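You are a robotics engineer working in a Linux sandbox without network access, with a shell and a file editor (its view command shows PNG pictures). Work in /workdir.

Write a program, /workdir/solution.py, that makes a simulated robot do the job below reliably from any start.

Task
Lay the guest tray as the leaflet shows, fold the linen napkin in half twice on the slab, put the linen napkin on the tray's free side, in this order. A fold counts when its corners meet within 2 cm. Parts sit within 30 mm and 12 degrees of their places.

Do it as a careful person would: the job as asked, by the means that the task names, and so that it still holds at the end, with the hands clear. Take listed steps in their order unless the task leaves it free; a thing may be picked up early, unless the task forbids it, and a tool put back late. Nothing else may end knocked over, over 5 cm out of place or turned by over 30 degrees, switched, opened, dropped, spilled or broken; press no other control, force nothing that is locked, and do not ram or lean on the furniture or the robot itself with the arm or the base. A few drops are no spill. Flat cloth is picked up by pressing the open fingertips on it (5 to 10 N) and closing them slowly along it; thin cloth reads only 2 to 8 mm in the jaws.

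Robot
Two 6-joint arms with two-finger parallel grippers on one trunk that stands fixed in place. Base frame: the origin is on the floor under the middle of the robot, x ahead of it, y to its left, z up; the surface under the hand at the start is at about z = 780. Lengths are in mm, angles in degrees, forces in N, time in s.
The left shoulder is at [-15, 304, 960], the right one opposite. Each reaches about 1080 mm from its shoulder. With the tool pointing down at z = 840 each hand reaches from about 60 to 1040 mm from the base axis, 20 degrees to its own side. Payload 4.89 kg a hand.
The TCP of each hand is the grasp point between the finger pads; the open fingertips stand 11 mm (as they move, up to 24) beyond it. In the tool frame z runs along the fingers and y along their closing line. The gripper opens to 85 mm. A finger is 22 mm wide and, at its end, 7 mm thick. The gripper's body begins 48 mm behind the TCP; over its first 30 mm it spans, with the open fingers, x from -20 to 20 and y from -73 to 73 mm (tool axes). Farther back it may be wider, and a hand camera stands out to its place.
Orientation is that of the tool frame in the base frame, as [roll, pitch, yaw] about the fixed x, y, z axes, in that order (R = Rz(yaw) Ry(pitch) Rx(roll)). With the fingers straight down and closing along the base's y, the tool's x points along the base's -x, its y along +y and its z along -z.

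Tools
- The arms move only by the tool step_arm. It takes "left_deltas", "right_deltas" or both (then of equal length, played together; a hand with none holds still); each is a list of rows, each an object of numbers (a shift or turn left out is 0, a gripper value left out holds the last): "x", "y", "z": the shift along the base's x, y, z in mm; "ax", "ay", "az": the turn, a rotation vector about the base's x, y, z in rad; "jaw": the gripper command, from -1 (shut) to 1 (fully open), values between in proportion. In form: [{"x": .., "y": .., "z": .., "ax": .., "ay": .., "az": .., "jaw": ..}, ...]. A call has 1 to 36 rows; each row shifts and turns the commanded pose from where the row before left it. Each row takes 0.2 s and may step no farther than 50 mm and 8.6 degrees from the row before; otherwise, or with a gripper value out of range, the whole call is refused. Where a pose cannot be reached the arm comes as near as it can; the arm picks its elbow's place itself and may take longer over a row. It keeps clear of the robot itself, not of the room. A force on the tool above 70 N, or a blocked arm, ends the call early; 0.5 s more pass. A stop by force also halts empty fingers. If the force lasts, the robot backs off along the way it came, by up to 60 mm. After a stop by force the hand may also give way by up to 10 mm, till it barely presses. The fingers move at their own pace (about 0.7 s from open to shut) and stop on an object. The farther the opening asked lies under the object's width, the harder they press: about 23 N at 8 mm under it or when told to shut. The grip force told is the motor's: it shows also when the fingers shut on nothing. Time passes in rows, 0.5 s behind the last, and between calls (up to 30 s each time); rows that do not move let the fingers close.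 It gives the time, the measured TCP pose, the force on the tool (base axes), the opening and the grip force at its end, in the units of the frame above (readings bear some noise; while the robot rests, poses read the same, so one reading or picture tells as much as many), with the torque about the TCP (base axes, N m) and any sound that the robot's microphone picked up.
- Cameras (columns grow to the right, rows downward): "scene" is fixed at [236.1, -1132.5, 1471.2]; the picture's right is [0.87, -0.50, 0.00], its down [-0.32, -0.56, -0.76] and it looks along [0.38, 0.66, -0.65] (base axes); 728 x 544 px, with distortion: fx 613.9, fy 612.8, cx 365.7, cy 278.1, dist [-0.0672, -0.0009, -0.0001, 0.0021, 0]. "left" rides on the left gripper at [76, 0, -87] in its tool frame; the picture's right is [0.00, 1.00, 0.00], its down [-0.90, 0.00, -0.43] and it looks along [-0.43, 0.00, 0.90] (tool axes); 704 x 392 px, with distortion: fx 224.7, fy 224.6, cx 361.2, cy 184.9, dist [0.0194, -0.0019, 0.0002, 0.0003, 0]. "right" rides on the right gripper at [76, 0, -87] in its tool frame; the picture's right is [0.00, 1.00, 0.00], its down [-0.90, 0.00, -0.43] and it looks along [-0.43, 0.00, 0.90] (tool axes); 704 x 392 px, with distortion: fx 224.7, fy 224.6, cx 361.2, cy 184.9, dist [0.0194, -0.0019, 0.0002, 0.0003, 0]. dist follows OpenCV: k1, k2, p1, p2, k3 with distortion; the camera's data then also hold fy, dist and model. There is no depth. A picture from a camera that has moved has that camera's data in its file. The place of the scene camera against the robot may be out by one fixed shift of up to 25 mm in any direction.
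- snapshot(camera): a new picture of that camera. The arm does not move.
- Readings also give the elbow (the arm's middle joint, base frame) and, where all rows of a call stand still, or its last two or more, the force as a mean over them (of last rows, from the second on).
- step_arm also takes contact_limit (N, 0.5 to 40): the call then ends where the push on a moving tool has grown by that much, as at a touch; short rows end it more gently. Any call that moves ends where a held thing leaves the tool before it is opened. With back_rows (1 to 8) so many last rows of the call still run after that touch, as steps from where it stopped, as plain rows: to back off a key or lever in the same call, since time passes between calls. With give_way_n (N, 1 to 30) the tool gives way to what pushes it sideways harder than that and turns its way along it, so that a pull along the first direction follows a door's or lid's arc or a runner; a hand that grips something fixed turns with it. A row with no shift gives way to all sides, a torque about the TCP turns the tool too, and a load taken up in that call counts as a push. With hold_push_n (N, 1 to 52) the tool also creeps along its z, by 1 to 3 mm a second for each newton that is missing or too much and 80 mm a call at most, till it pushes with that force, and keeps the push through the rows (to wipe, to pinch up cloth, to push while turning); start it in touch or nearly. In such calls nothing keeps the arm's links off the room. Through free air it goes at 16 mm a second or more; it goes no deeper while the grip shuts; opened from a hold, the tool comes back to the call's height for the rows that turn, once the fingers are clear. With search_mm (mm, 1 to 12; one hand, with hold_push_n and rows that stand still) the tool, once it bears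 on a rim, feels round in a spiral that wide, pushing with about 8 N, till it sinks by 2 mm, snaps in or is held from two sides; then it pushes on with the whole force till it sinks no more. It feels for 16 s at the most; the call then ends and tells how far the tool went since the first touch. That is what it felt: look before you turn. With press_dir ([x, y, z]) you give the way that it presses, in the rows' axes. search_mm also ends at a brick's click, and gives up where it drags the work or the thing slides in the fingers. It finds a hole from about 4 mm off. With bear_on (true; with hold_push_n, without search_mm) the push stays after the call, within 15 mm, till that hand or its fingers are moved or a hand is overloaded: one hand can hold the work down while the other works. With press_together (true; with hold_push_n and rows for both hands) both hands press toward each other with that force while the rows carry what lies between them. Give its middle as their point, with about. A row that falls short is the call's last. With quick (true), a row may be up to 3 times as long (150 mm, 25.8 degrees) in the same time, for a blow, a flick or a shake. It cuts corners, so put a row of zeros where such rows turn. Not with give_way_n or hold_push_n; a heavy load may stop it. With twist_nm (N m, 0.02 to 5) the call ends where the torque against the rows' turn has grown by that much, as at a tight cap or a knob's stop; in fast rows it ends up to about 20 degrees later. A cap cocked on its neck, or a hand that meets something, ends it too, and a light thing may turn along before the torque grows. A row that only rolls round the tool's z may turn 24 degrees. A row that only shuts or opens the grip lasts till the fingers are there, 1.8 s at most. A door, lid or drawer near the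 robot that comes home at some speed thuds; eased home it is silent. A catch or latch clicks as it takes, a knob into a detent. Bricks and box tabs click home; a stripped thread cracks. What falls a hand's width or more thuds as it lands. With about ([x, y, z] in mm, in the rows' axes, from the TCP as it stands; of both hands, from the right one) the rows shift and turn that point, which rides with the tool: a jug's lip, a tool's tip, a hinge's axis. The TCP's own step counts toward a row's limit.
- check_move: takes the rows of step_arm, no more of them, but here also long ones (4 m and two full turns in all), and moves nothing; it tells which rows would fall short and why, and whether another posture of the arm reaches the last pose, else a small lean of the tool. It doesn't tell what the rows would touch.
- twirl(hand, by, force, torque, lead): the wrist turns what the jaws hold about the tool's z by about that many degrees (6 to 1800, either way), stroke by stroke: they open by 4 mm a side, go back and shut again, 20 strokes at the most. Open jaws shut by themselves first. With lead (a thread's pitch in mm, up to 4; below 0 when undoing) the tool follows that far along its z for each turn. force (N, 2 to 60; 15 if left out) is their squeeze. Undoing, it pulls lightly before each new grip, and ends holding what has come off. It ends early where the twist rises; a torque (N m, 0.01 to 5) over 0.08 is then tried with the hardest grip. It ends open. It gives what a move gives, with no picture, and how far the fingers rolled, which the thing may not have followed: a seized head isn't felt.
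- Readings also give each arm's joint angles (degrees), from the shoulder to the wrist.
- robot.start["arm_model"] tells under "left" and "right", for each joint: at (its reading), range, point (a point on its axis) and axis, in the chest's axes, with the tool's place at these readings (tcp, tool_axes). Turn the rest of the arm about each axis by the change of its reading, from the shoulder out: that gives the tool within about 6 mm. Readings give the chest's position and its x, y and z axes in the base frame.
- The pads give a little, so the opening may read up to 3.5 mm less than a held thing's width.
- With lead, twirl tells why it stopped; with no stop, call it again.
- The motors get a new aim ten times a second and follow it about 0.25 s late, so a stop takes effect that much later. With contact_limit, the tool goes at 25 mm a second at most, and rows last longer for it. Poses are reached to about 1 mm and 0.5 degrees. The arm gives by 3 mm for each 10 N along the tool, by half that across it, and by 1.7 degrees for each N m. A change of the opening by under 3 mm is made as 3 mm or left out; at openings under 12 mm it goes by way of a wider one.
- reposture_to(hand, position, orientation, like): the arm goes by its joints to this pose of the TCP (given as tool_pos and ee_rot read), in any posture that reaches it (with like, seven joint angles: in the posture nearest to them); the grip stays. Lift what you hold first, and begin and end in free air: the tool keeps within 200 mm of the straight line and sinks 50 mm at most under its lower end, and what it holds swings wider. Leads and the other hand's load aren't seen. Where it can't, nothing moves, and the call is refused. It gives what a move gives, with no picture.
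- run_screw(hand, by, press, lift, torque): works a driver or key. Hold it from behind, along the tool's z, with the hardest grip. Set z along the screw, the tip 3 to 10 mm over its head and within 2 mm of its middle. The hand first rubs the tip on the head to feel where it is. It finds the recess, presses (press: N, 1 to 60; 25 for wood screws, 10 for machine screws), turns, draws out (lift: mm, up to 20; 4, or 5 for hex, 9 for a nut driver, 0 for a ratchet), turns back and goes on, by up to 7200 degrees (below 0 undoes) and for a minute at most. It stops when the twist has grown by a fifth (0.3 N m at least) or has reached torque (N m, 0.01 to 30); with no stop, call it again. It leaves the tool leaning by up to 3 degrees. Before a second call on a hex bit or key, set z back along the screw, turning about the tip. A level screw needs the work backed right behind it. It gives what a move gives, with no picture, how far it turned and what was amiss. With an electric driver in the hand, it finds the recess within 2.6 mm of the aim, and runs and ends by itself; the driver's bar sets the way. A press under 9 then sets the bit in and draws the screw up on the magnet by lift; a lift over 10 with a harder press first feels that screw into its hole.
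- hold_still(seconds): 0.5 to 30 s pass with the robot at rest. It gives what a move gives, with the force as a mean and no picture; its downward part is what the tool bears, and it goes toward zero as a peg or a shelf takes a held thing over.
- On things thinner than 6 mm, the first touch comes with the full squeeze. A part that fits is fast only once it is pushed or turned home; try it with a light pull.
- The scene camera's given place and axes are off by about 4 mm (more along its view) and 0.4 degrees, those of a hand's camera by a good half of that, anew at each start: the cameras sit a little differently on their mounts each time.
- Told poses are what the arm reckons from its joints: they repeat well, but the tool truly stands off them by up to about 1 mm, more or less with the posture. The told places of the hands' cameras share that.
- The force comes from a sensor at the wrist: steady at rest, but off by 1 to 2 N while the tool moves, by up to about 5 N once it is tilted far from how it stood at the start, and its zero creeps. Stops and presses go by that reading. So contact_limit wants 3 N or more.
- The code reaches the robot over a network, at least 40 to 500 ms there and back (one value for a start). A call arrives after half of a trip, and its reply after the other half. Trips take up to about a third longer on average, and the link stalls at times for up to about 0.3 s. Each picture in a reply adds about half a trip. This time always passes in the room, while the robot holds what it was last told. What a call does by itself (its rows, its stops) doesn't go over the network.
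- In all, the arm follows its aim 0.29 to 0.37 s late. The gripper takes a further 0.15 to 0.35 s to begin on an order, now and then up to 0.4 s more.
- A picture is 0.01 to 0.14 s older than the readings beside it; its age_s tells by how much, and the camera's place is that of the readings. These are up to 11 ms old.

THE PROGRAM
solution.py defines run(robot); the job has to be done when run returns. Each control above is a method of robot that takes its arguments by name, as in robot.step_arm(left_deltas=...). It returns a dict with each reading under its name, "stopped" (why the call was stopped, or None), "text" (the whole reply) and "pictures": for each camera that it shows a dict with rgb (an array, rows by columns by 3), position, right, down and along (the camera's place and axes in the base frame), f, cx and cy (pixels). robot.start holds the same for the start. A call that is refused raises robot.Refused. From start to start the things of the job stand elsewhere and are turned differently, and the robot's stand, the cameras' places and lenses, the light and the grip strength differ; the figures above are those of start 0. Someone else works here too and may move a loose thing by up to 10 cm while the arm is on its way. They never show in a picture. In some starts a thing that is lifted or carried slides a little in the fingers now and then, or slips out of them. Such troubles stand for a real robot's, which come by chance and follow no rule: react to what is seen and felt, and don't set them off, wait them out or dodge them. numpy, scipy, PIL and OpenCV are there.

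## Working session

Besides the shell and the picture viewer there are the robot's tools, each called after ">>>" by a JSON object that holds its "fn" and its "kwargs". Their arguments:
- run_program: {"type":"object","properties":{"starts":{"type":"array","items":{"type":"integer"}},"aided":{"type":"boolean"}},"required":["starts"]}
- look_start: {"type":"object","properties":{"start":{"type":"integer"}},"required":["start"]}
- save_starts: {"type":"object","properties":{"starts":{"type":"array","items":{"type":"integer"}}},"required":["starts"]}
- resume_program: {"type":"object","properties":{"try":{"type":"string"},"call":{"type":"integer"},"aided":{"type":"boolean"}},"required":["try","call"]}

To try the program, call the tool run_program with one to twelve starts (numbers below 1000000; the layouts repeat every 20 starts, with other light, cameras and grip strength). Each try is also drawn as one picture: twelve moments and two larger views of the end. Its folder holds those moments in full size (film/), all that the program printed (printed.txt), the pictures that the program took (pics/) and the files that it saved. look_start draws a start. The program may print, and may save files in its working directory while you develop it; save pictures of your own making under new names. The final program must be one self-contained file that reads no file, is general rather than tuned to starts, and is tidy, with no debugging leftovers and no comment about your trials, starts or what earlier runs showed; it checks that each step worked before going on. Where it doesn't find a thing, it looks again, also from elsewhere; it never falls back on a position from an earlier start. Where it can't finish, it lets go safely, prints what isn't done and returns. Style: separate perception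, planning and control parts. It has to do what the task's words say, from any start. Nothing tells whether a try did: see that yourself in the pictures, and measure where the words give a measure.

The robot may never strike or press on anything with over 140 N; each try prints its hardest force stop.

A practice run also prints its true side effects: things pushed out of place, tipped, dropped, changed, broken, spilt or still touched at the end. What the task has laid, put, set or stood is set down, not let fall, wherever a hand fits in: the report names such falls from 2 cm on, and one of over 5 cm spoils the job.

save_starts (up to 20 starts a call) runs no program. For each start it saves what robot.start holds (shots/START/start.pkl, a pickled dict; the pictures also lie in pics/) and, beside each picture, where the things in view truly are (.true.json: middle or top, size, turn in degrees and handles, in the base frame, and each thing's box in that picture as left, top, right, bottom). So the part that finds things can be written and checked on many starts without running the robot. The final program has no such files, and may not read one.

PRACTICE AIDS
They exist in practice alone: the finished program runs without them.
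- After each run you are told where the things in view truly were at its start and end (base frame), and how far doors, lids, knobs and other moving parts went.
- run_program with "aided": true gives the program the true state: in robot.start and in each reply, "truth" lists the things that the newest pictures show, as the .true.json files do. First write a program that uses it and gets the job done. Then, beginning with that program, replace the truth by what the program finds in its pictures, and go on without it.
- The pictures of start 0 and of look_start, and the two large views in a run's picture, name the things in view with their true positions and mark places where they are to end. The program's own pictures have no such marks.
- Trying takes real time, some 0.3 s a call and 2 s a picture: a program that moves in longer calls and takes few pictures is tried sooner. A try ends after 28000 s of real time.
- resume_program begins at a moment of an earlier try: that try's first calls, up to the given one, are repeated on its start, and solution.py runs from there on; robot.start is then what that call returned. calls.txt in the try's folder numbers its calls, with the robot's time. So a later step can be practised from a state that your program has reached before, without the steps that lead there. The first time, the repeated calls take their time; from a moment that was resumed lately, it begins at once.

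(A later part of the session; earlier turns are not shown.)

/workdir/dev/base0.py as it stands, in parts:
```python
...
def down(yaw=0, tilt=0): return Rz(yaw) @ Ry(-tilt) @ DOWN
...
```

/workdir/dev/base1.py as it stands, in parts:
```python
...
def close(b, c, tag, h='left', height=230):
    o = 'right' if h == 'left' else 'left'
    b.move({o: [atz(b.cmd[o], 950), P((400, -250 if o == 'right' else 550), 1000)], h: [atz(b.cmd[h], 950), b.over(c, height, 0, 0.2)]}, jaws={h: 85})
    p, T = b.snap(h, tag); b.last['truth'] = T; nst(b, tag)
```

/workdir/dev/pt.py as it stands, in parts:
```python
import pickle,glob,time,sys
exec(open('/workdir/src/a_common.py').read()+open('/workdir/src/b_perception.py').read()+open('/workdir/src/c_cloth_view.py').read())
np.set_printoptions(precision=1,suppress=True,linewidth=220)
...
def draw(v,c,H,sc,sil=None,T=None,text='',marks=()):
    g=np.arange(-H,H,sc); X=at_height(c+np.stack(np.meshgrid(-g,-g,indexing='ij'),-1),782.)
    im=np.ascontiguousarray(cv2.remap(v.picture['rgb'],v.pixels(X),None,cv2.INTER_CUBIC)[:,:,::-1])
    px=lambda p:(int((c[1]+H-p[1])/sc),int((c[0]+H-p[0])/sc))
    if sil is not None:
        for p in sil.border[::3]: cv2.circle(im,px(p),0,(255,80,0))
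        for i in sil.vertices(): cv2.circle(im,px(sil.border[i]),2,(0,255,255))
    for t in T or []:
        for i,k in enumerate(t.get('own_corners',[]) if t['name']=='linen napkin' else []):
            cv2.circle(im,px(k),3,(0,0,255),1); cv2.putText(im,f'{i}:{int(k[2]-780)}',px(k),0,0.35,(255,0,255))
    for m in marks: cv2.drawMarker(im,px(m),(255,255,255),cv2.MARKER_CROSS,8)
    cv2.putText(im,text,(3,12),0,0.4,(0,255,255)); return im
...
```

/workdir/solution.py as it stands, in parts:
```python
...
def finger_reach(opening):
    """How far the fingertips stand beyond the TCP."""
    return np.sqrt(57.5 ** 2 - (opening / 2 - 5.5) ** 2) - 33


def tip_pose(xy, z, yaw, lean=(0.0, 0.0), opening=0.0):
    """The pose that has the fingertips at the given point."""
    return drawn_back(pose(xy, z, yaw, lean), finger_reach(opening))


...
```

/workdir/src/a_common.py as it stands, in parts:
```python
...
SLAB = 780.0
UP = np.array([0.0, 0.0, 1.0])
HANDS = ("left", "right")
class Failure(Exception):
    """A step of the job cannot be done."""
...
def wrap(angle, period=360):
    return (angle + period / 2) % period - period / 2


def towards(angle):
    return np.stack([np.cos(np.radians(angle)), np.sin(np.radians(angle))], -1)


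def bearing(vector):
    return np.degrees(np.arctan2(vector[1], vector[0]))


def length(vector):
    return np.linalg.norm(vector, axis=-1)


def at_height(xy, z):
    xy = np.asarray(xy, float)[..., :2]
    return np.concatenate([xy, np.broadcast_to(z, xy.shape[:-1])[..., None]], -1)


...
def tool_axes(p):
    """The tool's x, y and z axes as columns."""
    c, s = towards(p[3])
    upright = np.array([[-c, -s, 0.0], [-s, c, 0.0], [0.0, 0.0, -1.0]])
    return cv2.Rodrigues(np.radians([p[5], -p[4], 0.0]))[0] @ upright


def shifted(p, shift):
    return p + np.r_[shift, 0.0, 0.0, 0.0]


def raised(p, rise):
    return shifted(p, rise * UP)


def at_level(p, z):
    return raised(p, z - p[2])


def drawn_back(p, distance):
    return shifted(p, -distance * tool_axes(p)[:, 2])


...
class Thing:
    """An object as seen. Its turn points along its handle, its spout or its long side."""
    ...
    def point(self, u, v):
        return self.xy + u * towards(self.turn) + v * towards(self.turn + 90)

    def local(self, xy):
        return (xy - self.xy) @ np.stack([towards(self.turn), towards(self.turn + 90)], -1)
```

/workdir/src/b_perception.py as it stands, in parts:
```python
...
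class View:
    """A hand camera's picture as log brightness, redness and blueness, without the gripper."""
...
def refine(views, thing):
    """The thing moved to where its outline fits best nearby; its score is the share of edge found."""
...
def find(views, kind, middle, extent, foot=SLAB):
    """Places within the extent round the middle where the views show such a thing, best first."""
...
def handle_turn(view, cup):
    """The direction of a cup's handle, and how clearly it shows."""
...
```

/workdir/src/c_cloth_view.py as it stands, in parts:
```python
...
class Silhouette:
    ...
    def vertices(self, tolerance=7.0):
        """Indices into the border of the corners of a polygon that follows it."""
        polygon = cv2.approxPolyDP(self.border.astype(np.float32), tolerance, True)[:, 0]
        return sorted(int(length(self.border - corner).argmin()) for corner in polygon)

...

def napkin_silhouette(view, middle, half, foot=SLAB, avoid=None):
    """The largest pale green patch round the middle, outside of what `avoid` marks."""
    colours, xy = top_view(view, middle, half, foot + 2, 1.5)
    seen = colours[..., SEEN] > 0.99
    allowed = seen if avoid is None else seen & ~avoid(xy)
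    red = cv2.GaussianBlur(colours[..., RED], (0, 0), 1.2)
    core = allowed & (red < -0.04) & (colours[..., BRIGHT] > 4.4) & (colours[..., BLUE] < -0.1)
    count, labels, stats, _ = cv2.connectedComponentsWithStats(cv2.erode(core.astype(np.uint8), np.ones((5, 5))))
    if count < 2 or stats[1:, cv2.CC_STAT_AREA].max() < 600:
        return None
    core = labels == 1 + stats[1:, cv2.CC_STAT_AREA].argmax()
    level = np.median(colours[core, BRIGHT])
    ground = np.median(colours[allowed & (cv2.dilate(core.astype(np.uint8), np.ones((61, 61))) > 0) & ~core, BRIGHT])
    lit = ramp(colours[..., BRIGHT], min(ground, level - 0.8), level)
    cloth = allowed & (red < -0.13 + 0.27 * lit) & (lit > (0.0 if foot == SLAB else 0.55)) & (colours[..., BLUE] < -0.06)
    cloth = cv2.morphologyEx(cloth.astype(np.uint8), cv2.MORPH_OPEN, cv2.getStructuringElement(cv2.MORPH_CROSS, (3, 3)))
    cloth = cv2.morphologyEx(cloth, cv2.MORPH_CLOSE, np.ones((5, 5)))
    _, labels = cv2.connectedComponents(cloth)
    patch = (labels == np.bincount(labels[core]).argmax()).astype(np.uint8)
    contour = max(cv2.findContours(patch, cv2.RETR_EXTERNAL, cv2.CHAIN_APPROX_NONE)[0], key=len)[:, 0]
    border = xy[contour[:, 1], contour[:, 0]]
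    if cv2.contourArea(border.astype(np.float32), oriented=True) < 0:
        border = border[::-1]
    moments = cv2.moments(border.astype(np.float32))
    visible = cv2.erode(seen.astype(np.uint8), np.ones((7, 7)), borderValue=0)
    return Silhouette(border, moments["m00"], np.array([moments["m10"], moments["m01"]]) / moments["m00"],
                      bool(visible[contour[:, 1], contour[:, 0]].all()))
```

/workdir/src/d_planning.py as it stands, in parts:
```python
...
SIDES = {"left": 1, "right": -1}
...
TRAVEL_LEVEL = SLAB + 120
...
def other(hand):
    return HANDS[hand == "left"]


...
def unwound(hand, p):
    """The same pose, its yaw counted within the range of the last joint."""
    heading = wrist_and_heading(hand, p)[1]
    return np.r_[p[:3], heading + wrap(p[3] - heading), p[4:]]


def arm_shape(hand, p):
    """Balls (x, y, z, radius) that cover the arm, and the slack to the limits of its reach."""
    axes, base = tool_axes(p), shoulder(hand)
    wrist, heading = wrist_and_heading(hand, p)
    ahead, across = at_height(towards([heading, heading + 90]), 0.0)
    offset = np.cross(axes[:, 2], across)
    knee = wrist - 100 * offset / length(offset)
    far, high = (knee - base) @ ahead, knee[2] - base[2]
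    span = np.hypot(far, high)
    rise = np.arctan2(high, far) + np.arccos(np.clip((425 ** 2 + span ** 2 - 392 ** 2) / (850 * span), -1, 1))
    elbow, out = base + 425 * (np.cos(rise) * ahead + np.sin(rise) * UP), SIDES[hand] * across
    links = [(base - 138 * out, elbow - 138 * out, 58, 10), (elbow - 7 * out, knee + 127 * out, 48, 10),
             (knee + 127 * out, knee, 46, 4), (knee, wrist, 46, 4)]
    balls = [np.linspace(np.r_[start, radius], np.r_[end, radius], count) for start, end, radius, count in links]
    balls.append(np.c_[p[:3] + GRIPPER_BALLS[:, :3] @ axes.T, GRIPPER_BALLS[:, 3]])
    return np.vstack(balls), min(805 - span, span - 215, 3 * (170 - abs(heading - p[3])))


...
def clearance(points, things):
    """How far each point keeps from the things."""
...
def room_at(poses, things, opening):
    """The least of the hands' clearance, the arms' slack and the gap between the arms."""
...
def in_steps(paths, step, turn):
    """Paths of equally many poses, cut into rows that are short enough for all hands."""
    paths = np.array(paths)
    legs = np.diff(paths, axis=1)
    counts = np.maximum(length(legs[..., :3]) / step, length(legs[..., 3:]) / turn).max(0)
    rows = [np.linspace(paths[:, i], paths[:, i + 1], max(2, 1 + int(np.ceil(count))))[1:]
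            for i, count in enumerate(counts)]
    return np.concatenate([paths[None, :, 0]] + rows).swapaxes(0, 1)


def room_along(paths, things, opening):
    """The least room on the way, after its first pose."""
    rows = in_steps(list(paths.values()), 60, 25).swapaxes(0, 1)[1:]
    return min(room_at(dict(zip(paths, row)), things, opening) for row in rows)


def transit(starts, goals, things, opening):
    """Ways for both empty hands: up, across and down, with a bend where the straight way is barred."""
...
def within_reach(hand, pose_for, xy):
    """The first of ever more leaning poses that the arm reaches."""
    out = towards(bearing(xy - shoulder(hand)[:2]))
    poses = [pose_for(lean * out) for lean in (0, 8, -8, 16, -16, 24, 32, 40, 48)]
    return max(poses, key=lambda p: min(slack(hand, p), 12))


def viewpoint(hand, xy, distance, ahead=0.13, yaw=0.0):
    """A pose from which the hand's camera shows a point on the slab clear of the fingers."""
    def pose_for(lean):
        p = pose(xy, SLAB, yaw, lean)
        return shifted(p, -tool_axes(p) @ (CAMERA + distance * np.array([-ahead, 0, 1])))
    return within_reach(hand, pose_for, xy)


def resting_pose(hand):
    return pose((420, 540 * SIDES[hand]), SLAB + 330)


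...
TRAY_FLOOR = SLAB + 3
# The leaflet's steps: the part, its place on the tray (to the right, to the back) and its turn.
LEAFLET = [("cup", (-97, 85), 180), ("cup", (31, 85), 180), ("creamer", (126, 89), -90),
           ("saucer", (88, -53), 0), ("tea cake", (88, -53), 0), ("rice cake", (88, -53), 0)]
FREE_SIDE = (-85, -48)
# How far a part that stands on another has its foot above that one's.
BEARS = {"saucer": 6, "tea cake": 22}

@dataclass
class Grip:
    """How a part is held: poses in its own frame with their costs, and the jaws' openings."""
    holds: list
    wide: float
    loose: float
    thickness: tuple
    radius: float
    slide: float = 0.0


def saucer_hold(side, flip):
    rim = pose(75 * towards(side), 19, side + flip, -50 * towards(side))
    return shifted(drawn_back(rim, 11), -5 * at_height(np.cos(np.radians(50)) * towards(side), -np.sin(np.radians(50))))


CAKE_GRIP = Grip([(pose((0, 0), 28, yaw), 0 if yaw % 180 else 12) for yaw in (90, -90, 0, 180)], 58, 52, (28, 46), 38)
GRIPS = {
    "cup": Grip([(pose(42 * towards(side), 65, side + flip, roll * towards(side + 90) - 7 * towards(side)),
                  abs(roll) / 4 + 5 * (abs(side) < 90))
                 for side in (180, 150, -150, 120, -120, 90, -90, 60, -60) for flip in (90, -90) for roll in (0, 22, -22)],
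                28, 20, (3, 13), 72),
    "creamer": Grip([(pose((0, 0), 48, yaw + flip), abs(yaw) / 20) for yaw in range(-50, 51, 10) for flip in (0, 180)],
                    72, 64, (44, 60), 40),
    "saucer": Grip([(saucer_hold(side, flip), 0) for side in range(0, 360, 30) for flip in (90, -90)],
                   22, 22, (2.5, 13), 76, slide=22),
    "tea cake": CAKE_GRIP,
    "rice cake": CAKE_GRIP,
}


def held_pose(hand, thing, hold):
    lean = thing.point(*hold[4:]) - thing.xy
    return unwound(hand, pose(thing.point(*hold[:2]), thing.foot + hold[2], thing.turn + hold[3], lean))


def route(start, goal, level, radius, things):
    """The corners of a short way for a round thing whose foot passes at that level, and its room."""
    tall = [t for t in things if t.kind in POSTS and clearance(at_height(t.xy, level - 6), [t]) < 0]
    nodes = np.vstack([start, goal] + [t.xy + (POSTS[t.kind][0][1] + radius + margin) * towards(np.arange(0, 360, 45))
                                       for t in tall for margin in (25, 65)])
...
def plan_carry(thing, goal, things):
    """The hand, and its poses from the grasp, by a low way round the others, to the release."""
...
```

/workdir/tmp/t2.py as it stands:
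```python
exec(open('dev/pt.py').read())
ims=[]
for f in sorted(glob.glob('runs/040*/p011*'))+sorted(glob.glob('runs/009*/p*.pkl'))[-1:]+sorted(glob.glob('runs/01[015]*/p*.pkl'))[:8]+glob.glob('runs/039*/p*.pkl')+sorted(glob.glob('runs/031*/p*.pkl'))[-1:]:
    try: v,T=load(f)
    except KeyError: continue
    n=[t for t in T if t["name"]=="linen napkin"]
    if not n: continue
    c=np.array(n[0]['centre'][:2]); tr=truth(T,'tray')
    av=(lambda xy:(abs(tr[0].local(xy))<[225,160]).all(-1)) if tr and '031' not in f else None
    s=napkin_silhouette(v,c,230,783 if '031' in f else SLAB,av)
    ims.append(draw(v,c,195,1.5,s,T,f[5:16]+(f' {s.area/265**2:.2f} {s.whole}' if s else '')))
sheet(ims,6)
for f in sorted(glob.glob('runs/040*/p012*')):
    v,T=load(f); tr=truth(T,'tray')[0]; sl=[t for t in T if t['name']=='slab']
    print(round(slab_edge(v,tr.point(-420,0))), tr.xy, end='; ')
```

```bash
cd /workdir && sed -i 's/span - 215/span - 172/' src/d_planning.py && python tmp/t4.py | grep -E "^(1|13|17) " && cat > src/f_control.py <<'E'
# ---------------------------------------------------------------- control

def jaw(opening):
    return float(np.clip(opening / 42.5 - 1, -1, 1))


def row(shift=(0, 0, 0), turn=(0, 0, 0)):
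    return dict(zip(("x", "y", "z", "ax", "ay", "az"), map(float, (*shift, *turn))))


class Arms:
    """Both arms, with their latest readings."""

    def __init__(self, robot):
        self.robot, self.readings = robot, robot.start

    def pose(self, hand):
        axes = Rotation.from_euler("xyz", self.readings[f"{hand}_ee_rot"], degrees=True).as_matrix()
        lean = np.degrees(np.arccos(np.clip(-axes[2, 2], -1, 1))) * towards(bearing(axes[:, 2]))
        yaw = -bearing(tool_axes(pose((0, 0), 0, 0, lean)).T @ axes[:, 0])
        joints = self.readings[f"{hand}_joint angles"]
        wound = SIDES[hand] * (joints[6] - joints[0])
        return np.r_[self.readings[f"{hand}_tool_pos"], wound + wrap(yaw - wound), lean]

    def poses(self):
        return {hand: self.pose(hand) for hand in HANDS}

    def opening(self, hand):
        return self.readings[f"{hand}_width"]

    def look(self, hand):
        return View(self.robot.snapshot(camera=hand)["pictures"][hand], self.pose(hand), self.opening(hand))

    def send(self, rows, **options):
        """Play the hands' rows; False if something stopped them."""
        for first in range(0, len(next(iter(rows.values()))), 36):
            self.readings = self.robot.step_arm(**{f"{hand}_deltas": rows[hand][first:first + 36] for hand in rows},
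                                                **options)
            if self.readings["stopped"]:
                return False
        return True

    def move(self, paths, step=40, opening=None, **options):
        """Take the hands through their poses together; False if they did not get to the last."""
        cut = in_steps([[self.pose(hand), *path] for hand, path in paths.items()], step, 8)
        rows = {hand: [row(b[:3] - a[:3], Rotation.from_matrix(tool_axes(b) @ tool_axes(a).T).as_rotvec())
                       for a, b in zip(poses, poses[1:])] for hand, poses in zip(paths, cut)}
        for hand in paths if opening is not None else ():
            rows[hand][0]["jaw"] = jaw(opening)
        return self.send(rows, **options) and all(
            length(self.pose(hand)[:3] - path[-1][:3]) < 8 for hand, path in paths.items())

    def grip(self, hands, opening):
        self.send({hand: [{"jaw": jaw(opening)}] for hand in hands})

    def withdraw(self, hands, distance=0.0):
        """Draw the fingers back along themselves, then up to the travelling level."""
        backs = {hand: drawn_back(self.pose(hand), distance) for hand in hands}
        self.move({hand: [p, at_level(p, max(p[2], TRAVEL_LEVEL))] for hand, p in backs.items()}, step=25)

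    def travel(self, goals, things, opening=85):
        """Bring empty hands to their poses; a hand that would be in the way goes to rest first."""
        paths, room = transit(self.poses(), goals, things, opening)
        if room < 4 and len(goals) == 1:
            idle = other(*goals)
            self.move(transit(self.poses(), {idle: resting_pose(idle)}, things, opening)[0])
            paths, room = transit(self.poses(), goals, things, opening)
        return self.move(paths, opening=opening)

    def pinch(self, hands, opening, force):
        """Press the open fingertips on cloth and close them along it; True if all hold some."""
        openings = [opening] * 5 + list(np.linspace(opening, 14, 2 + int(opening / 5.5))[1:]) + [0] * 5
        self.send({hand: [{"jaw": jaw(w)} for w in openings] for hand in hands}, hold_push_n=force)
        self.send({hand: [row(0.33 * force * UP)] + [row()] * 3 for hand in hands})
        return self.holding(hands)

    def holding(self, hands):
        return all(self.opening(hand) > 0.8 for hand in hands)

    def smooth(self, shifts, opening, force):
        """Press the shut fingertips on cloth and open them along it, while the hands shift."""
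        count = int(opening / 7)
        self.send({hand: [row()] * 3 + [dict(row(at_height(shift / count, 0.0)), jaw=jaw(w))
                                        for w in np.linspace(14, opening, count)] + [row()] * 4
                   for hand, shift in shifts.items()}, hold_push_n=force)


E
cat > src/g_tray.py <<'E'
# ---------------------------------------------------------------- the job: laying the tray

CONVINCING = {"tray": 0.5, "leaflet": 0.4, "cup": 0.55, "creamer": 0.35, "saucer": 0.4, "tea cake": 0.4, "rice cake": 0.4}
SYMMETRY = {"cup": 360, "creamer": 360, "saucer": 1, "tea cake": 180, "rice cake": 180}
# Where the camera looks for things, from the middle of the tray.
SEARCH_SPOTS = [(-50, -400), (230, -180), (40, 280), (0, 0), (260, 180), (200, -480), (-130, 420), (420, -300)]


class Table:
    """What stands where on the slab, kept up to date by looking."""

    def __init__(self, arms):
        self.arms, self.known = arms, {}

    @property
    def tray(self):
        return self.known["tray"]

    def things(self, but=None):
        return [thing for name, thing in self.known.items() if name != but]

    def look_at(self, xy, distance, hand=None, **manner):
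        hand = hand or ("left" if xy[1] > -30 else "right")
        self.arms.travel({hand: viewpoint(hand, np.asarray(xy, float), distance, **manner)}, self.things())
        return self.arms.look(hand)

    def find_tray(self):
        spots = [self.tray.xy] if "tray" in self.known else []
        for spot in spots + [np.array(p) for p in ((500, -310), (500, 0), (500, -620), (750, -310), (500, 310))]:
            for rough in find([self.look_at(spot, 540, ahead=0.22)], "tray", spot, (160, 220))[:1]:
                self.known["tray"] = rough
                if rough.score > 0.25 and self.confirm_tray():
                    return
        raise Failure("the tray is not to be seen")

    def confirm_tray(self):
        tray = refine([self.look_at(self.tray.xy, 420, ahead=0.2)], self.tray)
        if tray.score > 0.35 and length(tray.xy - self.tray.xy) < 25:
            self.known["tray"] = tray
        return self.tray is tray

    def find_leaflet(self):
        for aside in (20, 180, -140):
            self.arms.travel({"right": pose(self.tray.xy + (90, aside), SLAB + 340, 0, (45, 0))}, self.things())
            found = find([self.arms.look("right")], "leaflet", self.tray.xy + (320, aside + 30), (110, 160))
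            if found and found[0].score > CONVINCING["leaflet"]:
                self.known["leaflet"] = found[0]
                return

    def on_tray(self, xy, margin=0.0):
        return (abs(self.tray.local(xy)) < np.array([216, 152]) + margin).all(-1)

    def foot_at(self, xy, name):
        """The height of what a part at this point stands on."""
        feet = [thing.foot + BEARS[thing.kind] for thing in self.things(name)
                if "cake" in name and thing.kind in BEARS and length(thing.xy - xy) < 35]
        return max(feet + [TRAY_FLOOR if self.on_tray(xy) else SLAB])

    def is_taken(self, thing, name):
        """Whether another known thing stands where this one was seen."""
        others = [t for t in self.things(name) if t.kind != "tray" and not ("cake" in name and t.kind in BEARS)]
        return clearance(at_height(thing.xy, SLAB + 10), others) < 5

    def candidates(self, view, name, middle, extent, foot):
        kind = name.rstrip(" 12")
        feet = (SLAB, TRAY_FLOOR) if kind == "saucer" else (foot,)
        found = [thing for foot in feet for thing in find([view], kind, middle, extent, foot)]
        found = [refine([view], replace(thing, foot=self.foot_at(thing.xy, name))) for thing in found]
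        return sorted((thing for thing in found if not self.is_taken(thing, name)), key=lambda thing: -thing.score)

    def examine(self, name, guess):
        """Look closely for a part where it is thought to be; True if it is there or near."""
        for _ in range(2):
            view = self.look_at(guess.xy, 230 + guess.foot - SLAB)
            found = self.candidates(view, name, guess.xy, 125, guess.foot)
            if not found or found[0].score < 0.7 * CONVINCING[guess.kind]:
                return False
            off, guess = length(found[0].xy - guess.xy), found[0]
            if off < 35:
                break
        if guess.score < CONVINCING[guess.kind]:
            return False
        if guess.kind == "cup":
            guess.turn = handle_turn(view, guess)[0]
        self.known[name] = guess
        return True

    def search(self, names, spots=()):
        """Look over the slab from place to place until the named things are found."""
        names = list(names)
        for spot in list(spots) + [self.tray.xy + offset for offset in SEARCH_SPOTS]:
            view = self.look_at(spot, 420, ahead=0.2)
            for name in list(names):
                if name == "napkin":
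                    seen = napkin_silhouette(view, spot, 330, avoid=self.crowded)
                    if seen:
                        self.known[name] = Thing(name, seen.centre)
                        names.remove(name)
                elif any(self.examine(name, thing) for thing in self.candidates(view, name, spot, (200, 300), SLAB)
                         if thing.score > 0.75 * CONVINCING[thing.kind]):
                    names.remove(name)
            if not names:
                return
        raise Failure(f"not to be seen: {', '.join(names)}")

    def crowded(self, xy):
        return clearance(at_height(xy, SLAB + 10), [t for t in self.things("napkin") if t.kind == "leaflet"]) < 10

    def locate(self, name, *spots):
        if not any(self.examine(name, replace(self.known[name], xy=spot, foot=self.foot_at(spot, name))) for spot in spots):
            del self.known[name]
            self.search([name], spots)

    def survey(self):
        self.arms.travel({hand: resting_pose(hand) for hand in HANDS}, [])
        self.find_tray()
        self.find_leaflet()
        self.search(["napkin", "cup 2", "cup 1", "saucer", "creamer", "tea cake", "rice cake"])
        cups = sorted((self.known["cup 1"], self.known["cup 2"]), key=lambda cup: self.tray.local(cup.xy)[0])
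        self.known["cup 1"], self.known["cup 2"] = cups


def goal_of(table, name):
    """Where the leaflet wants a part; the cakes go on the middle of what bears them."""
    place, turn = LEAFLET[name]
    xy = table.known[STANDS_ON[name]].xy if name in STANDS_ON else table.tray.point(*place)
    return Thing(table.known[name].kind, xy, table.tray.turn + turn, table.foot_at(xy, name))


def is_laid(table, name, distance, angle):
    thing, goal = table.known[name], goal_of(table, name)
    return length(thing.xy - goal.xy) < distance and abs(wrap(thing.turn - goal.turn, SYMMETRY[thing.kind])) < angle


def carry_part(arms, table, name):
    """One try at taking a part to its place. Returns the points near which it should now be."""
    thing, goal, things = table.known[name], goal_of(table, name), table.things(name)
    grip = GRIPS[thing.kind]
    hand, (grasp, *way, release) = plan_carry(thing, goal, things)
    if room_along({hand: [grasp, *way], other(hand): [arms.pose(other(hand))] * (len(way) + 1)}, [], 0) < 30:
        arms.travel({other(hand): resting_pose(other(hand))}, table.things())
    arms.travel({hand: raised(drawn_back(grasp, grip.slide), 58)}, table.things(), grip.wide)
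    seen = refine([arms.look(hand)], thing)
    if seen.score < 0.25 or length(seen.xy - thing.xy) > 10:
        return [thing.xy]
    grasp, way[0] = (shifted(p, at_height(seen.xy - thing.xy, 0.0)) for p in (grasp, way[0]))

    def is_held():
        return grip.thickness[0] < arms.opening(hand) < grip.thickness[1]

    def let_go(opening):
        arms.grip([hand], opening)
        arms.withdraw([hand], grip.slide)

    if arms.move({hand: [drawn_back(grasp, grip.slide), grasp]}, step=5, contact_limit=6):
        arms.grip([hand], 0)
    if not is_held() or abs(arms.opening(hand) - grip.wide) < 4:
        let_go(grip.wide)
        return [thing.xy]
    arms.move({hand: way}, step=32)
    if not is_held():
        lost = arms.pose(hand)[:2] + thing.xy - grasp[:2]
        let_go(grip.wide)
        return [lost, thing.xy]
    arms.move({hand: [way[-1], raised(release, 14)]}, step=5, contact_limit=5) and arms.move(
        {hand: [raised(release, -8)]}, step=2, contact_limit=4)
    let_go(grip.loose)
    return [goal.xy]


def lay_part(arms, table, name):
    for attempt in range(7):
        if is_laid(table, name, *((12, 6) if attempt < 3 else (22, 10))):
            return
        table.confirm_tray() or table.find_tray()
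        table.locate(name, *carry_part(arms, table, name))
    if not is_laid(table, name, 28, 12):
        raise Failure(f"the {name} is not in its place")


E
python - <<'E'
s=open('/workdir/src/d_planning.py').read()
i=s.index('LEAFLET = ['); j=s.index('FREE_SIDE')
s=s[:i]+'''LEAFLET = {"cup 1": ((-97, 85), 180), "cup 2": ((31, 85), 180), "creamer": ((126, 89), -90),
           "saucer": ((88, -53), 0), "tea cake": ((88, -53), 0), "rice cake": ((88, -53), 0)}
STANDS_ON = {"tea cake": "saucer", "rice cake": "tea cake"}
'''+s[j:]
open('/workdir/src/d_planning.py','w').write(s)
E
```

```text
1 0.9 l10>0 l7 z40 n11 | r-10>0 l7 z40 n15 | r-42>-50 l0 z40 n9 | l-10>-10 l50 z40 n19 | r-3>-0 l0 z40 n19 | r-9>-0 l0 z48 n24
13 0.9 r129>-1 l7 z40 n23 | r-30>29 l7 z40 n15 | r-57>-51 l0 z40 n10 | l-9>-9 l50 z40 n18 | r-77>-91 l0 z40 n22 | r5>-1 l0 z48 n25
17 0.9 l-68>30 l7 z40 n21 | r-79>-0 l7 z40 n26 | r118>-50 l0 z40 n29 | r-116>-176 l50 z40 n14 | r-85>90 l0 z40 n30 | r146>0 l0 z48 n26
```

```bash
cd /workdir && python - <<'E'
s=open('src/f_control.py').read()
i=s.index('    def travel('); j=s.index('    def pinch(')
s=s[:i]+'''    def travel(self, goals, things, opening=85):
        """Bring empty hands to their poses, and a hand that has none to rest."""
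        resting = {hand: resting_pose(hand) for hand in HANDS if hand not in goals}
        paths, room = transit(self.poses(), goals | resting, things, opening)
        if room < 4 and resting and goals:
            self.move(transit(self.poses(), resting, things, opening)[0])
            paths, room = transit(self.poses(), goals, things, opening)
        return self.move(paths, opening=opening)

'''+s[j:]
open('src/f_control.py','w').write(s)
s=open('src/g_tray.py').read()
i=s.index('    if room_along({hand: [grasp'); j=s.index('    arms.travel({hand: raised(drawn_back')
s=s[:i]+s[j:]
s=s.replace('self.arms.travel({hand: resting_pose(hand) for hand in HANDS}, [])\n        ','')
s=s.replace('''    arms.move({hand: [way[-1], raised(release, 14)]}, step=5, contact_limit=5) and arms.move(
        {hand: [raised(release, -8)]}, step=2, contact_limit=4)
''','''    if arms.move({hand: [way[-1], raised(release, 12)]}, step=5, contact_limit=5):
        arms.move({hand: [raised(release, -8)]}, step=2, contact_limit=4)
''').replace('        table.confirm_tray() or table.find_tray()\n','        if not table.confirm_tray():\n            table.find_tray()\n')
open('src/g_tray.py','w').write(s)
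s=open('src/d_planning.py').read()
s=s.replace('''    rows = [np.linspace(paths[:, i], paths[:, i + 1], max(2, 1 + int(np.ceil(count))))[1:]
            for i, count in enumerate(counts)]
''','''    rows = [np.linspace(paths[:, i], paths[:, i + 1], max(2, 1 + int(np.ceil(count))))[1:]
            for i, count in enumerate(counts) if count > 1e-6 or i == len(counts) - 1]
''')
open('src/d_planning.py','w').write(s)
s=open('src/c_cloth_view.py').read()
i=s.index('@dataclass\nclass Silhouette'); j=s.index('def napkin_silhouette')
s=s[:i]+'''@dataclass
class Tip:
    """A pointed place on the napkin's border, with its angle and the direction that halves it."""
    xy: np.ndarray
    angle: float
    inward: float
    index: int


@dataclass
class Silhouette:
    """The napkin from above: its anticlockwise border, its area and its centre."""
    border: np.ndarray
    area: float
    centre: np.ndarray
    whole: bool

    def tips(self, arm=24):
        before, after = (bearing((np.roll(self.border, shift, 0) - self.border).T) for shift in (arm, -arm))
        angles = (before - after) % 360
        sharpest = np.min([np.roll(angles, shift) for shift in range(-arm, arm + 1)], 0)
        return [Tip(self.border[i], angles[i], after[i] + angles[i] / 2, i)
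                for i in np.flatnonzero((angles == sharpest) & (angles < 140))]

    def bulge(self, first, second):
        """How far the border between two tips strays from their chord, the straighter way round."""
        strays = abs((self.border - first.xy) @ towards(bearing(second.xy - first.xy) + 90))
        low, high = sorted((first.index, second.index))
        return min(strays[low:high + 1].max(), np.r_[strays[high:], strays[:low + 1]].max())

    def rectangle(self):
        """The rectangle along the middles of its sides, as a thing with its two half lengths."""
        _, _, turn = cv2.minAreaRect(self.border.astype(np.float32))
        box = Thing("napkin", self.centre, turn)
        for _ in range(3):
            local = box.local(self.border)
            half = abs(local).max(0)
            ends, slopes = np.zeros((2, 2, 2))
            for axis, (k, sign) in product((0, 1), enumerate((-1, 1))):
                side = local[(sign * local[:, axis] > 0) & (abs(local[:, 1 - axis]) < 0.7 * half[1 - axis])]
                slopes[axis, k], ends[axis, k] = np.polyfit(side[:, 1 - axis], side[:, axis], 1)
            lean = np.average(slopes.mean(1) * [-1, 1], weights=half[::-1] ** 2)
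            box = replace(box, xy=box.point(*ends.mean(1)), turn=box.turn + np.degrees(np.arctan(lean)))
        half = np.diff(ends)[:, 0] / 2
        return (box, half) if half[0] > half[1] else (replace(box, turn=box.turn + 90), half[::-1])

    def gaps(self, points):
        """How far each point lies outside of the border."""
        border = self.border.astype(np.float32)
        return np.array([-cv2.pointPolygonTest(border, tuple(map(float, xy)), True) for xy in points])


'''+s[j:]
open('src/c_cloth_view.py','w').write(s)
s=open('dev/pt.py').read()
s=s.replace("for i in sil.vertices(): cv2.circle(im,px(sil.border[i]),2,(0,255,255))","for t in sil.tips(): cv2.line(im,px(t.xy),px(t.xy+12*towards(t.inward)),(0,255,255))")
open('dev/pt.py','w').write(s)
E
cat > src/e_cloth_plan.py <<'E'
# ---------------------------------------------------------------- planning: the napkin

NAPKIN = 265.0
STYLE, UNPINCH, CARRY_STYLE, TILT, SKEW = "across", True, "radial", 35, 0


def bench_of(tray):
    """The middle of the slab's stretch left of the tray, which both hands reach."""
    return np.array([max(tray.xy[0] + 10, 545), tray.xy[1] + 460])


def corners_of(box, half):
    return np.array([box.point(*(half * signs)) for signs in ((1, 1), (-1, 1), (-1, -1), (1, -1))])


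@dataclass
class Drape:
    """Pinch cloth, lift it, turn it and lay it down, so that it trails behind the hands.

    grips holds each hand's (x, y, yaw). The cloth lies toward `tail` from them and hangs down by
    `hang`. It is laid by moving toward `heading`, dragged by `drag`, until the hands are at `end`.
    With a `tilt`, a single hand holds the ridge that it has pinched aslant while the cloth hangs.
    """
    grips: dict
    tail: float
    end: np.ndarray
    heading: float
    hang: float
    drag: float
    opening: float = 40
    height: float = 40
    pitch: float = 10
    tilt: float = 0
    floor: float = SLAB

    @property
    def middle(self):
        return np.mean([grip[:2] for grip in self.grips.values()], 0)

    def poses(self, xy, z, turned, stretch=0.0, laid=0.0, tilted=1.0, opening=0.0):
        turn = turned * wrap(self.heading + 180 - self.tail)
        frame = Thing("napkin", xy, turn)
        lean = (self.tilt * tilted * (1 - laid) * towards(self.tail + turn + 90)
                - self.pitch * laid * towards(self.heading))
        poses = {}
        for hand, (x, y, yaw) in self.grips.items():
            offset = (x, y) - self.middle
            point = frame.point(*(offset + stretch / 2 * offset / max(length(offset), 1)))
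            poses[hand] = within_reach(hand, lambda more: tip_pose(
                point, z, yaw + turn + self.tilt * laid, lean + more, opening), point)
        return poses

    def hover(self, z):
        return self.poses(self.middle, z, 0, tilted=0, opening=self.opening)

    def lifting(self, stretch=0.0):
        top = self.floor + self.hang + self.height
        above = self.middle - np.sign(self.tilt) * 55 * towards(self.tail + 90)
        start = self.end - (self.hang + self.drag + 20) * towards(self.heading)
        return [self.poses(self.middle, SLAB + 60, 0, stretch, tilted=0.3),
                self.poses(above, SLAB + 0.7 * (top - SLAB), 0, stretch, tilted=0.8)] + [
            self.poses(above + (start - above) * share, top, share, stretch) for share in (0, 0.33, 0.67, 1)]

    def laying(self, stretch=0.0):
        heights = self.hang * np.array([1, 0.92, 0.62, 0.25, 0])
        backs = heights + self.drag * np.array([1, 0.3, 0, 0, 0]) - [0, 0, 12, 12, 0]
        return [self.poses(self.end - back * towards(self.heading), self.floor + z, 1, stretch, laid)
                for back, z, laid in zip(backs, heights + [12, 0, 0, 0, 7], (0, 0.1, 0.5, 0.9, 1))]

    def merit(self, things):
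        """The least room on the way, up to what is ample, less a little for turning and leaning."""
        first = self.hover(SLAB + 5)
        room = min(room_at(first, things, self.opening), 20)
        for poses in self.lifting() + self.laying() if room > 0 else ():
            room = min(room, room_at(poses, things, 0))
        awkward = sum(abs(p[3]) / 60 + length(p[4:]) / 2 for p in first.values())
        return room, room - awkward - abs(wrap(self.heading + 180 - self.tail)) / 30


def best_drape(drapes, things):
    """The best of the drapes, with each hand either way round; None if there is no room for any."""
    options = []
    for drape in drapes:
        for flips in product((0, 180), repeat=len(drape.grips)):
            grips = {hand: (x, y, unwound(hand, pose((x, y), SLAB, yaw + flip))[3])
                     for (hand, (x, y, yaw)), flip in zip(drape.grips.items(), flips)}
            room, merit = replace(drape, grips=grips).merit(things)
            if room > 0:
                options.append((merit, replace(drape, grips=grips)))
    return max(options, key=lambda option: option[0])[1] if options else None


def tip_grip(tip, partner=None):
    """Where and how a tip of the cloth is pinched."""
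    if STYLE == "edge" and partner is not None:
        along = bearing(partner.xy - tip.xy)
        return (*(tip.xy + 45 * towards(along) + 15 * towards(along + 90 * np.sign(wrap(tip.inward - along)))), along + 90)
    if STYLE in ("radial", "edge"):
        return (*(tip.xy + 40 * towards(tip.inward)), tip.inward)
    return (*(tip.xy + (35 if STYLE == "deep" else 15) * towards(tip.inward)), tip.inward + 90)


def plan_hang(tips, bench, things):
    """Lift the cloth by the first tip that a hand can take, and draw it out on the bench."""
    for tip in tips:
        drape = best_drape([Drape({hand: tip_grip(tip)}, tip.inward, bench + end, heading, 345, 25, height=100)
                            for hand in HANDS for end, heading in (((-100, 85), 125), ((-100, -105), -125))], things)
        if drape:
            return drape
    raise Failure("the napkin is out of reach")


def two_handed(first, second, tails, centre, hang, drag):
    """Drapes with the two grips, that leave the middle of what hangs near the centre."""
    return [Drape(dict(zip(hands, (first, second))), tail, centre + hang / 2 * towards(heading), heading, hang, drag)
            for hands in (HANDS, HANDS[::-1]) for tail in tails for heading in (0, 180, -25, 25, 155, 205)
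            if abs(wrap(heading + 180 - tail)) < 100]


def plan_spread(seen, anchor, bench, things):
    """Lift the cloth by the anchor tip and the next along a hem, or else by the farthest tip."""
    tips = [tip for tip in seen.tips() if length(tip.xy - anchor.xy) > 140]
    hems = [tip for tip in tips if abs(length(tip.xy - anchor.xy) - NAPKIN + 10) < 35 and seen.bulge(anchor, tip) < 22]
    hems.sort(key=lambda tip: seen.bulge(anchor, tip))
    for tip in hems or sorted(tips, key=lambda tip: -length(tip.xy - anchor.xy))[:2]:
        across = bearing(tip.xy - anchor.xy) + 90
        body = (seen.centre - anchor.xy) @ towards(across)
        tails = [across + turn for turn, sign in ((0, 1), (180, -1)) if sign * body > -20]
        grips = (tip_grip(anchor, tip), tip_grip(tip, anchor)) if hems else (tip_grip(anchor), tip_grip(tip))
        drape = best_drape(two_handed(*grips, tails, bench, 240 if hems else 185, 45), things)
        if drape:
            return drape
    return None


def plan_first_fold(box, half, smooth_side, bench, things):
    """Lift the middle line by its ends and lay both halves down together, the smoother one below."""
    drapes = []
    for axis in (0, 1):
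        line = box.turn + 90 * axis
        grips = [(*(box.xy + sign * (half[axis] - 18) * towards(line)), line + 90) for sign in (1, -1)]
        drapes += two_handed(*grips, [line + 90, line - 90], bench, 112, 40)
    return (best_drape([d for d in drapes if abs(wrap(d.tail - smooth_side)) > 120], things)
            or best_drape(drapes, things))


def plan_second_fold(box, half, spine_side, bench, things):
    """Lift the middle of the first crease, so that the four corners hang together, and lay them down."""
    outward = box.turn + 90 * np.sign(wrap(spine_side - box.turn))
    xy = box.xy + (half[1] - 8) * towards(outward)
    return best_drape([Drape({hand: (*xy, outward + sign * SKEW)}, outward - 90 * sign, bench + (0, -120), -90, 160, 135,
                             opening=82, pitch=15, tilt=sign * TILT)
                       for hand in HANDS for sign in (1, -1)], things)


def plan_serving(box, half, closed, tray, things):
    """Lift the folded napkin by its closed corner and lay it along the free side's diagonal."""
    corner = min(corners_of(box, half), key=lambda xy: length(xy - closed))
    tail = bearing(box.xy - corner)
    inset = 32 if CARRY_STYLE == "radial" else 12
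    grip = (*(corner + inset * towards(tail)), tail + (0 if CARRY_STYLE == "radial" else 90))
    heading, reach = tray.turn + 45, length(box.xy - corner)
    end = tray.point(*FREE_SIDE) + (reach - inset) * towards(heading)
    return best_drape([Drape({hand: grip}, tail, end, heading, 2 * reach - inset - 5, 40, opening=70 if CARRY_STYLE == "radial" else 50,
                             height=85, floor=TRAY_FLOOR) for hand in HANDS], things)


E
cat > src/h_napkin.py <<'E'
# ---------------------------------------------------------------- the job: the napkin

class Napkin:
    """Spreads, folds and serves the napkin, and looks at it after every move."""

    def __init__(self, arms, table):
        self.arms, self.table = arms, table
        self.bench = bench_of(table.tray)
        self.seen, self.last, self.bias = None, None, np.zeros(2)

    @property
    def things(self):
        return self.table.things("napkin")

    def look(self, xy, distance=400, **manner):
        for _ in range(3):
            foot = TRAY_FLOOR if self.table.on_tray(xy) else SLAB
            view = self.table.look_at(xy, distance, **({"ahead": 0.17} | manner))
            seen = napkin_silhouette(view, xy, 300, foot, self.table.crowded)
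            if seen and seen.whole:
                break
            if not seen:
                self.table.search(["napkin"], [xy])
            xy, distance = seen.centre if seen else self.table.known["napkin"].xy, 470
        if not seen:
            raise Failure("the napkin is not to be seen")
        self.seen, self.table.known["napkin"] = seen, Thing("napkin", seen.centre)
        return seen

    def measure(self):
        """The napkin's rectangle from two opposite sides, which cancels the camera's offset."""
        (first, half), (second, other_half) = (self.look(self.seen.centre, 380, hand="left", yaw=yaw).rectangle()
                                               for yaw in (90, -90))
        turn = first.turn + wrap(second.turn - first.turn, 90) / 2
        return replace(first, xy=(first.xy + second.xy) / 2, turn=turn), (half + other_half) / 2

    def perform(self, drape, stretch=False, force=7):
        """Carry out a drape and look at the outcome; False if the cloth was not held throughout."""
        arms, hands = self.arms, list(drape.grips)

        def follow(way, **options):
            return arms.move({hand: [poses[hand] for poses in way] for hand in hands}, **options)

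        arms.travel(drape.hover(SLAB + 70), self.things, drape.opening)
        follow([drape.hover(SLAB + 5)], step=20)
        held, more = arms.pinch(hands, drape.opening, force), -25.0 * stretch
        if held:
            follow(drape.lifting(more), step=30)
            held = arms.holding(hands)
        if held and stretch:
            follow(drape.lifting(200)[-1:], step=1.6, contact_limit=3.5)
            tips = [drawn_back(arms.pose(hand), -finger_reach(0))[:2] for hand in hands]
            more = length(tips[0] - tips[1]) - 2 * length(drape.grips["left"][:2] - drape.middle) - 8
            follow(drape.lifting(more)[-1:])
        aloft = any(arms.holding([hand]) and arms.pose(hand)[2] > SLAB + 60 for hand in hands)
        if aloft:
            follow(drape.laying(more), step=22)
            held = held and arms.holding(hands)
        self.release(drape, aloft and held)
        self.last = drape if aloft else self.last
        self.look(drape.end - drape.hang / 2 * towards(drape.heading) if aloft else self.seen.centre)
        return held

    def release(self, drape, laid):
        hands = list(drape.grips)
        if UNPINCH and laid and drape.hang > 170:
            shifts = {}
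            for hand in hands:
                p = self.arms.pose(hand)
                closing, outward = towards(p[3] + 90), towards(bearing(p[:2] - drape.end + drape.hang / 2 * towards(drape.heading)))
                shifts[hand] = 25 * closing * np.clip(1.5 * (closing @ outward), -1, 1)
            self.arms.move({hand: [tip_pose(drawn_back(self.arms.pose(hand), -24)[:2], SLAB + 4, self.arms.pose(hand)[3])] for hand in hands})
            self.arms.smooth(shifts, 50, 5)
        else:
            self.arms.grip(hands, 30)
        self.arms.withdraw(hands, 35)

    def is_flat(self):
        if self.seen.area < 0.88 * NAPKIN ** 2:
            return False
        box, half = self.seen.rectangle()
        return half[1] > NAPKIN / 2 - 9 and self.seen.gaps(corners_of(box, half)).max() < 24

    def tips_toward(self, direction):
        return sorted(self.seen.tips(), key=lambda tip: tip.angle / 3 - tip.xy @ towards(direction))

    def spread(self):
        """Hang the napkin by tips until it lies open: what trails behind a drape is a true corner."""
        spreads = 0
        for _ in range(9):
            on_bench = self.last and length(self.seen.centre - self.bench) < 200
            if on_bench and self.is_flat():
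                return
            drape = None
            if on_bench and spreads < 4:
                drape = plan_spread(self.seen, self.tips_toward(self.last.heading + 180)[0], self.bench, self.things)
            spreads = spreads + 1 if drape else 0
            if drape:
                self.perform(drape, stretch=True)
            else:
                self.perform(plan_hang(self.tips_toward(90), self.bench, self.things))
        if not self.is_flat():
            raise Failure("the napkin does not lie open")

    def fold_once(self):
        drape = plan_first_fold(*self.measure(), self.last.heading + 180, self.bench, self.things)
        return drape and self.perform(drape)

    def fold_again(self):
        drape = plan_second_fold(*self.measure(), self.last.heading, self.bench, self.things)
        return drape and self.perform(drape, force=9)

    def serve(self):
        drape = plan_serving(*self.seen.rectangle(), self.last.end, self.table.tray, self.things)
        return drape and self.perform(drape, force=9)


def run(robot):
    arms = Arms(robot)
    table = Table(arms)
    try:
        table.survey()
        for name in LEAFLET:
            lay_part(arms, table, name)
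        napkin = Napkin(arms, table)
        napkin.look(table.known["napkin"].xy, 360)
        napkin.spread()
        if not (napkin.fold_once() and napkin.fold_again() and napkin.serve()):
            raise Failure("the napkin is not on the tray")
    except (Failure, robot.Refused) as trouble:
        print(f"Not finished: {trouble}")
    arms.travel({}, table.things())
E
cat > dev/wrap.py <<'E'


# ================= development wrapper (never in the final file)
import pickle, os, time, traceback
np.set_printoptions(precision=1, suppress=True, linewidth=250)
_log = open('log.txt', 'w', buffering=1); _S = {'n': 0, 'truth': [], 'clock': 0, 'tag': '', 'ev': []}
def L(*a): print(f"[{_S['clock']:.0f}]", *a, file=_log)
def _nap():
    n = [t for t in _S['truth'] if t['name'] == 'linen napkin']
    return np.array(n[0]['own_corners']).round().astype(int).tolist() if n else None
class _Robot:
    def __init__(s, r): s.r = r; s.start = r.start; s.Refused = r.Refused; s.last = r.start
    def _seen(s, r):
        _S['clock'] = r.get('clock', _S['clock']); _S['truth'] = r.get('truth') or _S['truth']; return r
    def step_arm(s, **k):
        r = s._seen(s.r.step_arm(**k)); s.last = r
        hs = [h for h in HANDS if h + '_deltas' in k]
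        _S['ev'].append((_S['clock'], _S['tag'], {h: (r[h + '_tool_pos'], r[h + '_ee_rot'], r[h + '_width']) for h in hs}, _nap()))
        if r['stopped'] and 'as was asked' not in r['stopped']: L('STOPPED', r['stopped'][:150])
        for l in r['text'].split('\n'):
            if 'short by' in l or 'sound' in l.lower() or 'microphone' in l: L('TEXT', l[:200])
        return r
    def snapshot(s, camera):
        r = s._seen(s.r.snapshot(camera=camera)); _S['n'] += 1
        pickle.dump((r['pictures'][camera], r.get('truth'), {k: v for k, v in s.last.items() if k.startswith(camera)}), open(f"p{_S['n']:03d}_{camera}_{_S['tag'].replace(' ', '_')}.pkl", 'wb'))
        return r
def _hook(owner, name, before=None, after=None, tag=None):
    f = owner[name] if isinstance(owner, dict) else getattr(owner, name)
    def g(*a, **k):
        old = _S['tag']
        if tag: _S['tag'] = tag(*a) if callable(tag) else tag
        if before: before(*a, **k)
        try: r = f(*a, **k)
        finally: _S['tag'] = old
        if after: after(r, *a, **k)
        return r
    owner.__setitem__(name, g) if isinstance(owner, dict) else setattr(owner, name, g)
_NAME = {'tray': 'guest tray', 'cup': 'teacup', 'creamer': 'creamer', 'saucer': 'tea saucer', 'tea cake': 'wrapped tea cake', 'rice cake': 'wrapped rice cake', 'leaflet': 'leaflet'}
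def _err(f):
    out = []
    for t in _S['truth']:
        if t['name'] != _NAME.get(f.kind): continue
        c = np.array(t['centre'][:2]); y = t['yaw']
        if f.kind == 'cup': c = c - 13.5 * towards(y)
        if f.kind == 'creamer': y -= 90
        if f.kind == 'leaflet': c = c - 96 * towards(y + 90)
        out.append((length(c - f.xy), f"err {f.xy - c} {wrap(f.turn - y, 360 if f.kind in ('cup', 'creamer') else 180):.0f} tilt {t.get('tilt')}"))
    return f'{f.xy} {f.turn:.0f} s{f.score:.2f} ' + (min(out)[1] if out else '')
G = globals()
_hook(Table, 'examine', after=lambda r, s, n, g: L('examine', n, r, _err(s.known[n]) if r else g.xy))
_hook(Table, 'confirm_tray', after=lambda r, s: L('tray', r, _err(s.tray)), tag='tray')
_hook(Table, 'find_leaflet', after=lambda r, s: L('leaflet', _err(s.known['leaflet']) if 'leaflet' in s.known else None), tag='leaflet')
_hook(Table, 'search', before=lambda s, n, *a: L('search', n), tag='search')
_hook(G, 'refine', after=lambda r, v, t: L('  pre', _err(r), 'moved', length(r.xy - t.xy).round(1)) if _S['tag'].startswith('carry') else None)
_hook(G, 'plan_carry', after=lambda r, *a: L('  plan', r[0], r[1][0], r[1][-1], len(r[1])))
_hook(G, 'carry_part', before=lambda a, t, n: L('carry', n), tag=lambda a, t, n: 'carry ' + n)
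_hook(G, 'lay_part', tag=lambda a, t, n: n, after=lambda r, a, t, n: L('LAID', n, t.tray.local(t.known[n].xy), round(wrap(t.known[n].turn - t.tray.turn))))
_hook(G, 'transit', after=lambda r, *a: L('  transit room', round(r[1]), {h: p[-1] for h, p in r[0].items()}) if r[1] < 4 else None)
def _moved(r, s, paths, *a, **k):
    e = max(length(s.pose(h)[:3] - p[-1][:3]) for h, p in paths.items())
    if 'contact_limit' in k: L('    guarded', r, [(s.pose(h)[:3] - p[-1][:3]).round(1).tolist() for h, p in paths.items()], [s.opening(h) for h in paths])
    elif e > 3: L('    off', round(e, 1), r, {h: (s.pose(h) - p[-1]).round(1).tolist() for h, p in paths.items()})
_hook(Arms, 'move', after=_moved)
_hook(Arms, 'pinch', after=lambda r, s, hs, *a: L('  pinch', [s.opening(h) for h in hs], _nap()))
_hook(Napkin, 'release', before=lambda s, d, ok: L('  laid', ok, [s.arms.opening(h) for h in d.grips], _nap()), after=lambda r, s, d, ok: L('  free', _nap()))
def _drape(s, d, **k):
    L('DRAPE', _S['tag'], {h: np.array(g).round().tolist() for h, g in d.grips.items()}, 'tail', round(d.tail), 'end', d.end, 'head', round(d.heading), 'hang', round(d.hang), 'room', np.array(d.merit(s.things)))
    _S['ev'].append((_S['clock'], 'DRAPE', _S['n'], _S['tag'], d.__dict__.copy()))
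_hook(Napkin, 'perform', before=_drape)
def _looked(r, s, *a, **k):
    try: b, h = r.rectangle(); x = f'rect {b.xy} {b.turn:.1f} {2 * h} gaps {r.gaps(corners_of(b, h))}'
    except Exception: x = ''
    L('  seen', _S['n'], f'area {r.area / 265 ** 2:.2f}', r.whole, x, _nap())
_hook(Napkin, 'look', after=_looked)
for _n in ('spread', 'fold_once', 'fold_again', 'serve'): _hook(Napkin, _n, tag=_n, after=lambda r, s, n=_n: L('DONE', n, r, _nap()))
_run = run
def run(robot):
    start = os.path.basename(os.getcwd())
    for i in range(1000):
        try: os.close(os.open(f'/workdir/tmp/v/{i}', os.O_CREAT | os.O_EXCL)); break
        except (FileExistsError): pass
        except OSError: i = 0; break
    v = VARIANTS[i % len(VARIANTS)]; G.update(v); L('variant', i, v, start)
    try: _run(_Robot(robot))
    except Exception: L(traceback.format_exc()); print('crash', traceback.format_exc()[-300:])
    pickle.dump(_S['ev'], open('events.pkl', 'wb')); L('END cpu', round(time.process_time()))
E
cat > build.sh <<'E'
#!/bin/bash
# ./build.sh          final file;  ./build.sh dev   with logging wrapper and dev/variants.py
cd /workdir; cat src/*.py > solution.py
if [ "$1" = dev ]; then cat dev/variants.py dev/wrap.py >> solution.py; rm -f tmp/v/*; fi
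python -m py_compile solution.py && wc -l solution.py
E
chmod +x build.sh; cat > dev/variants.py <<'E'
VARIANTS = [dict(STYLE=s, UNPINCH=u, CARRY_STYLE=c) for u, c in ((True, 'radial'), (False, 'across'), (True, 'across')) for s in ('across', 'deep', 'radial', 'edge')]
E
./build.sh dev; sed -i 's/av=(lambda.*/av=None/' tmp/t2.py; python tmp/t2.py 2>&1 | tail -1
```

```text
1302 solution.py
NameError: name 'slab_edge' is not defined
```

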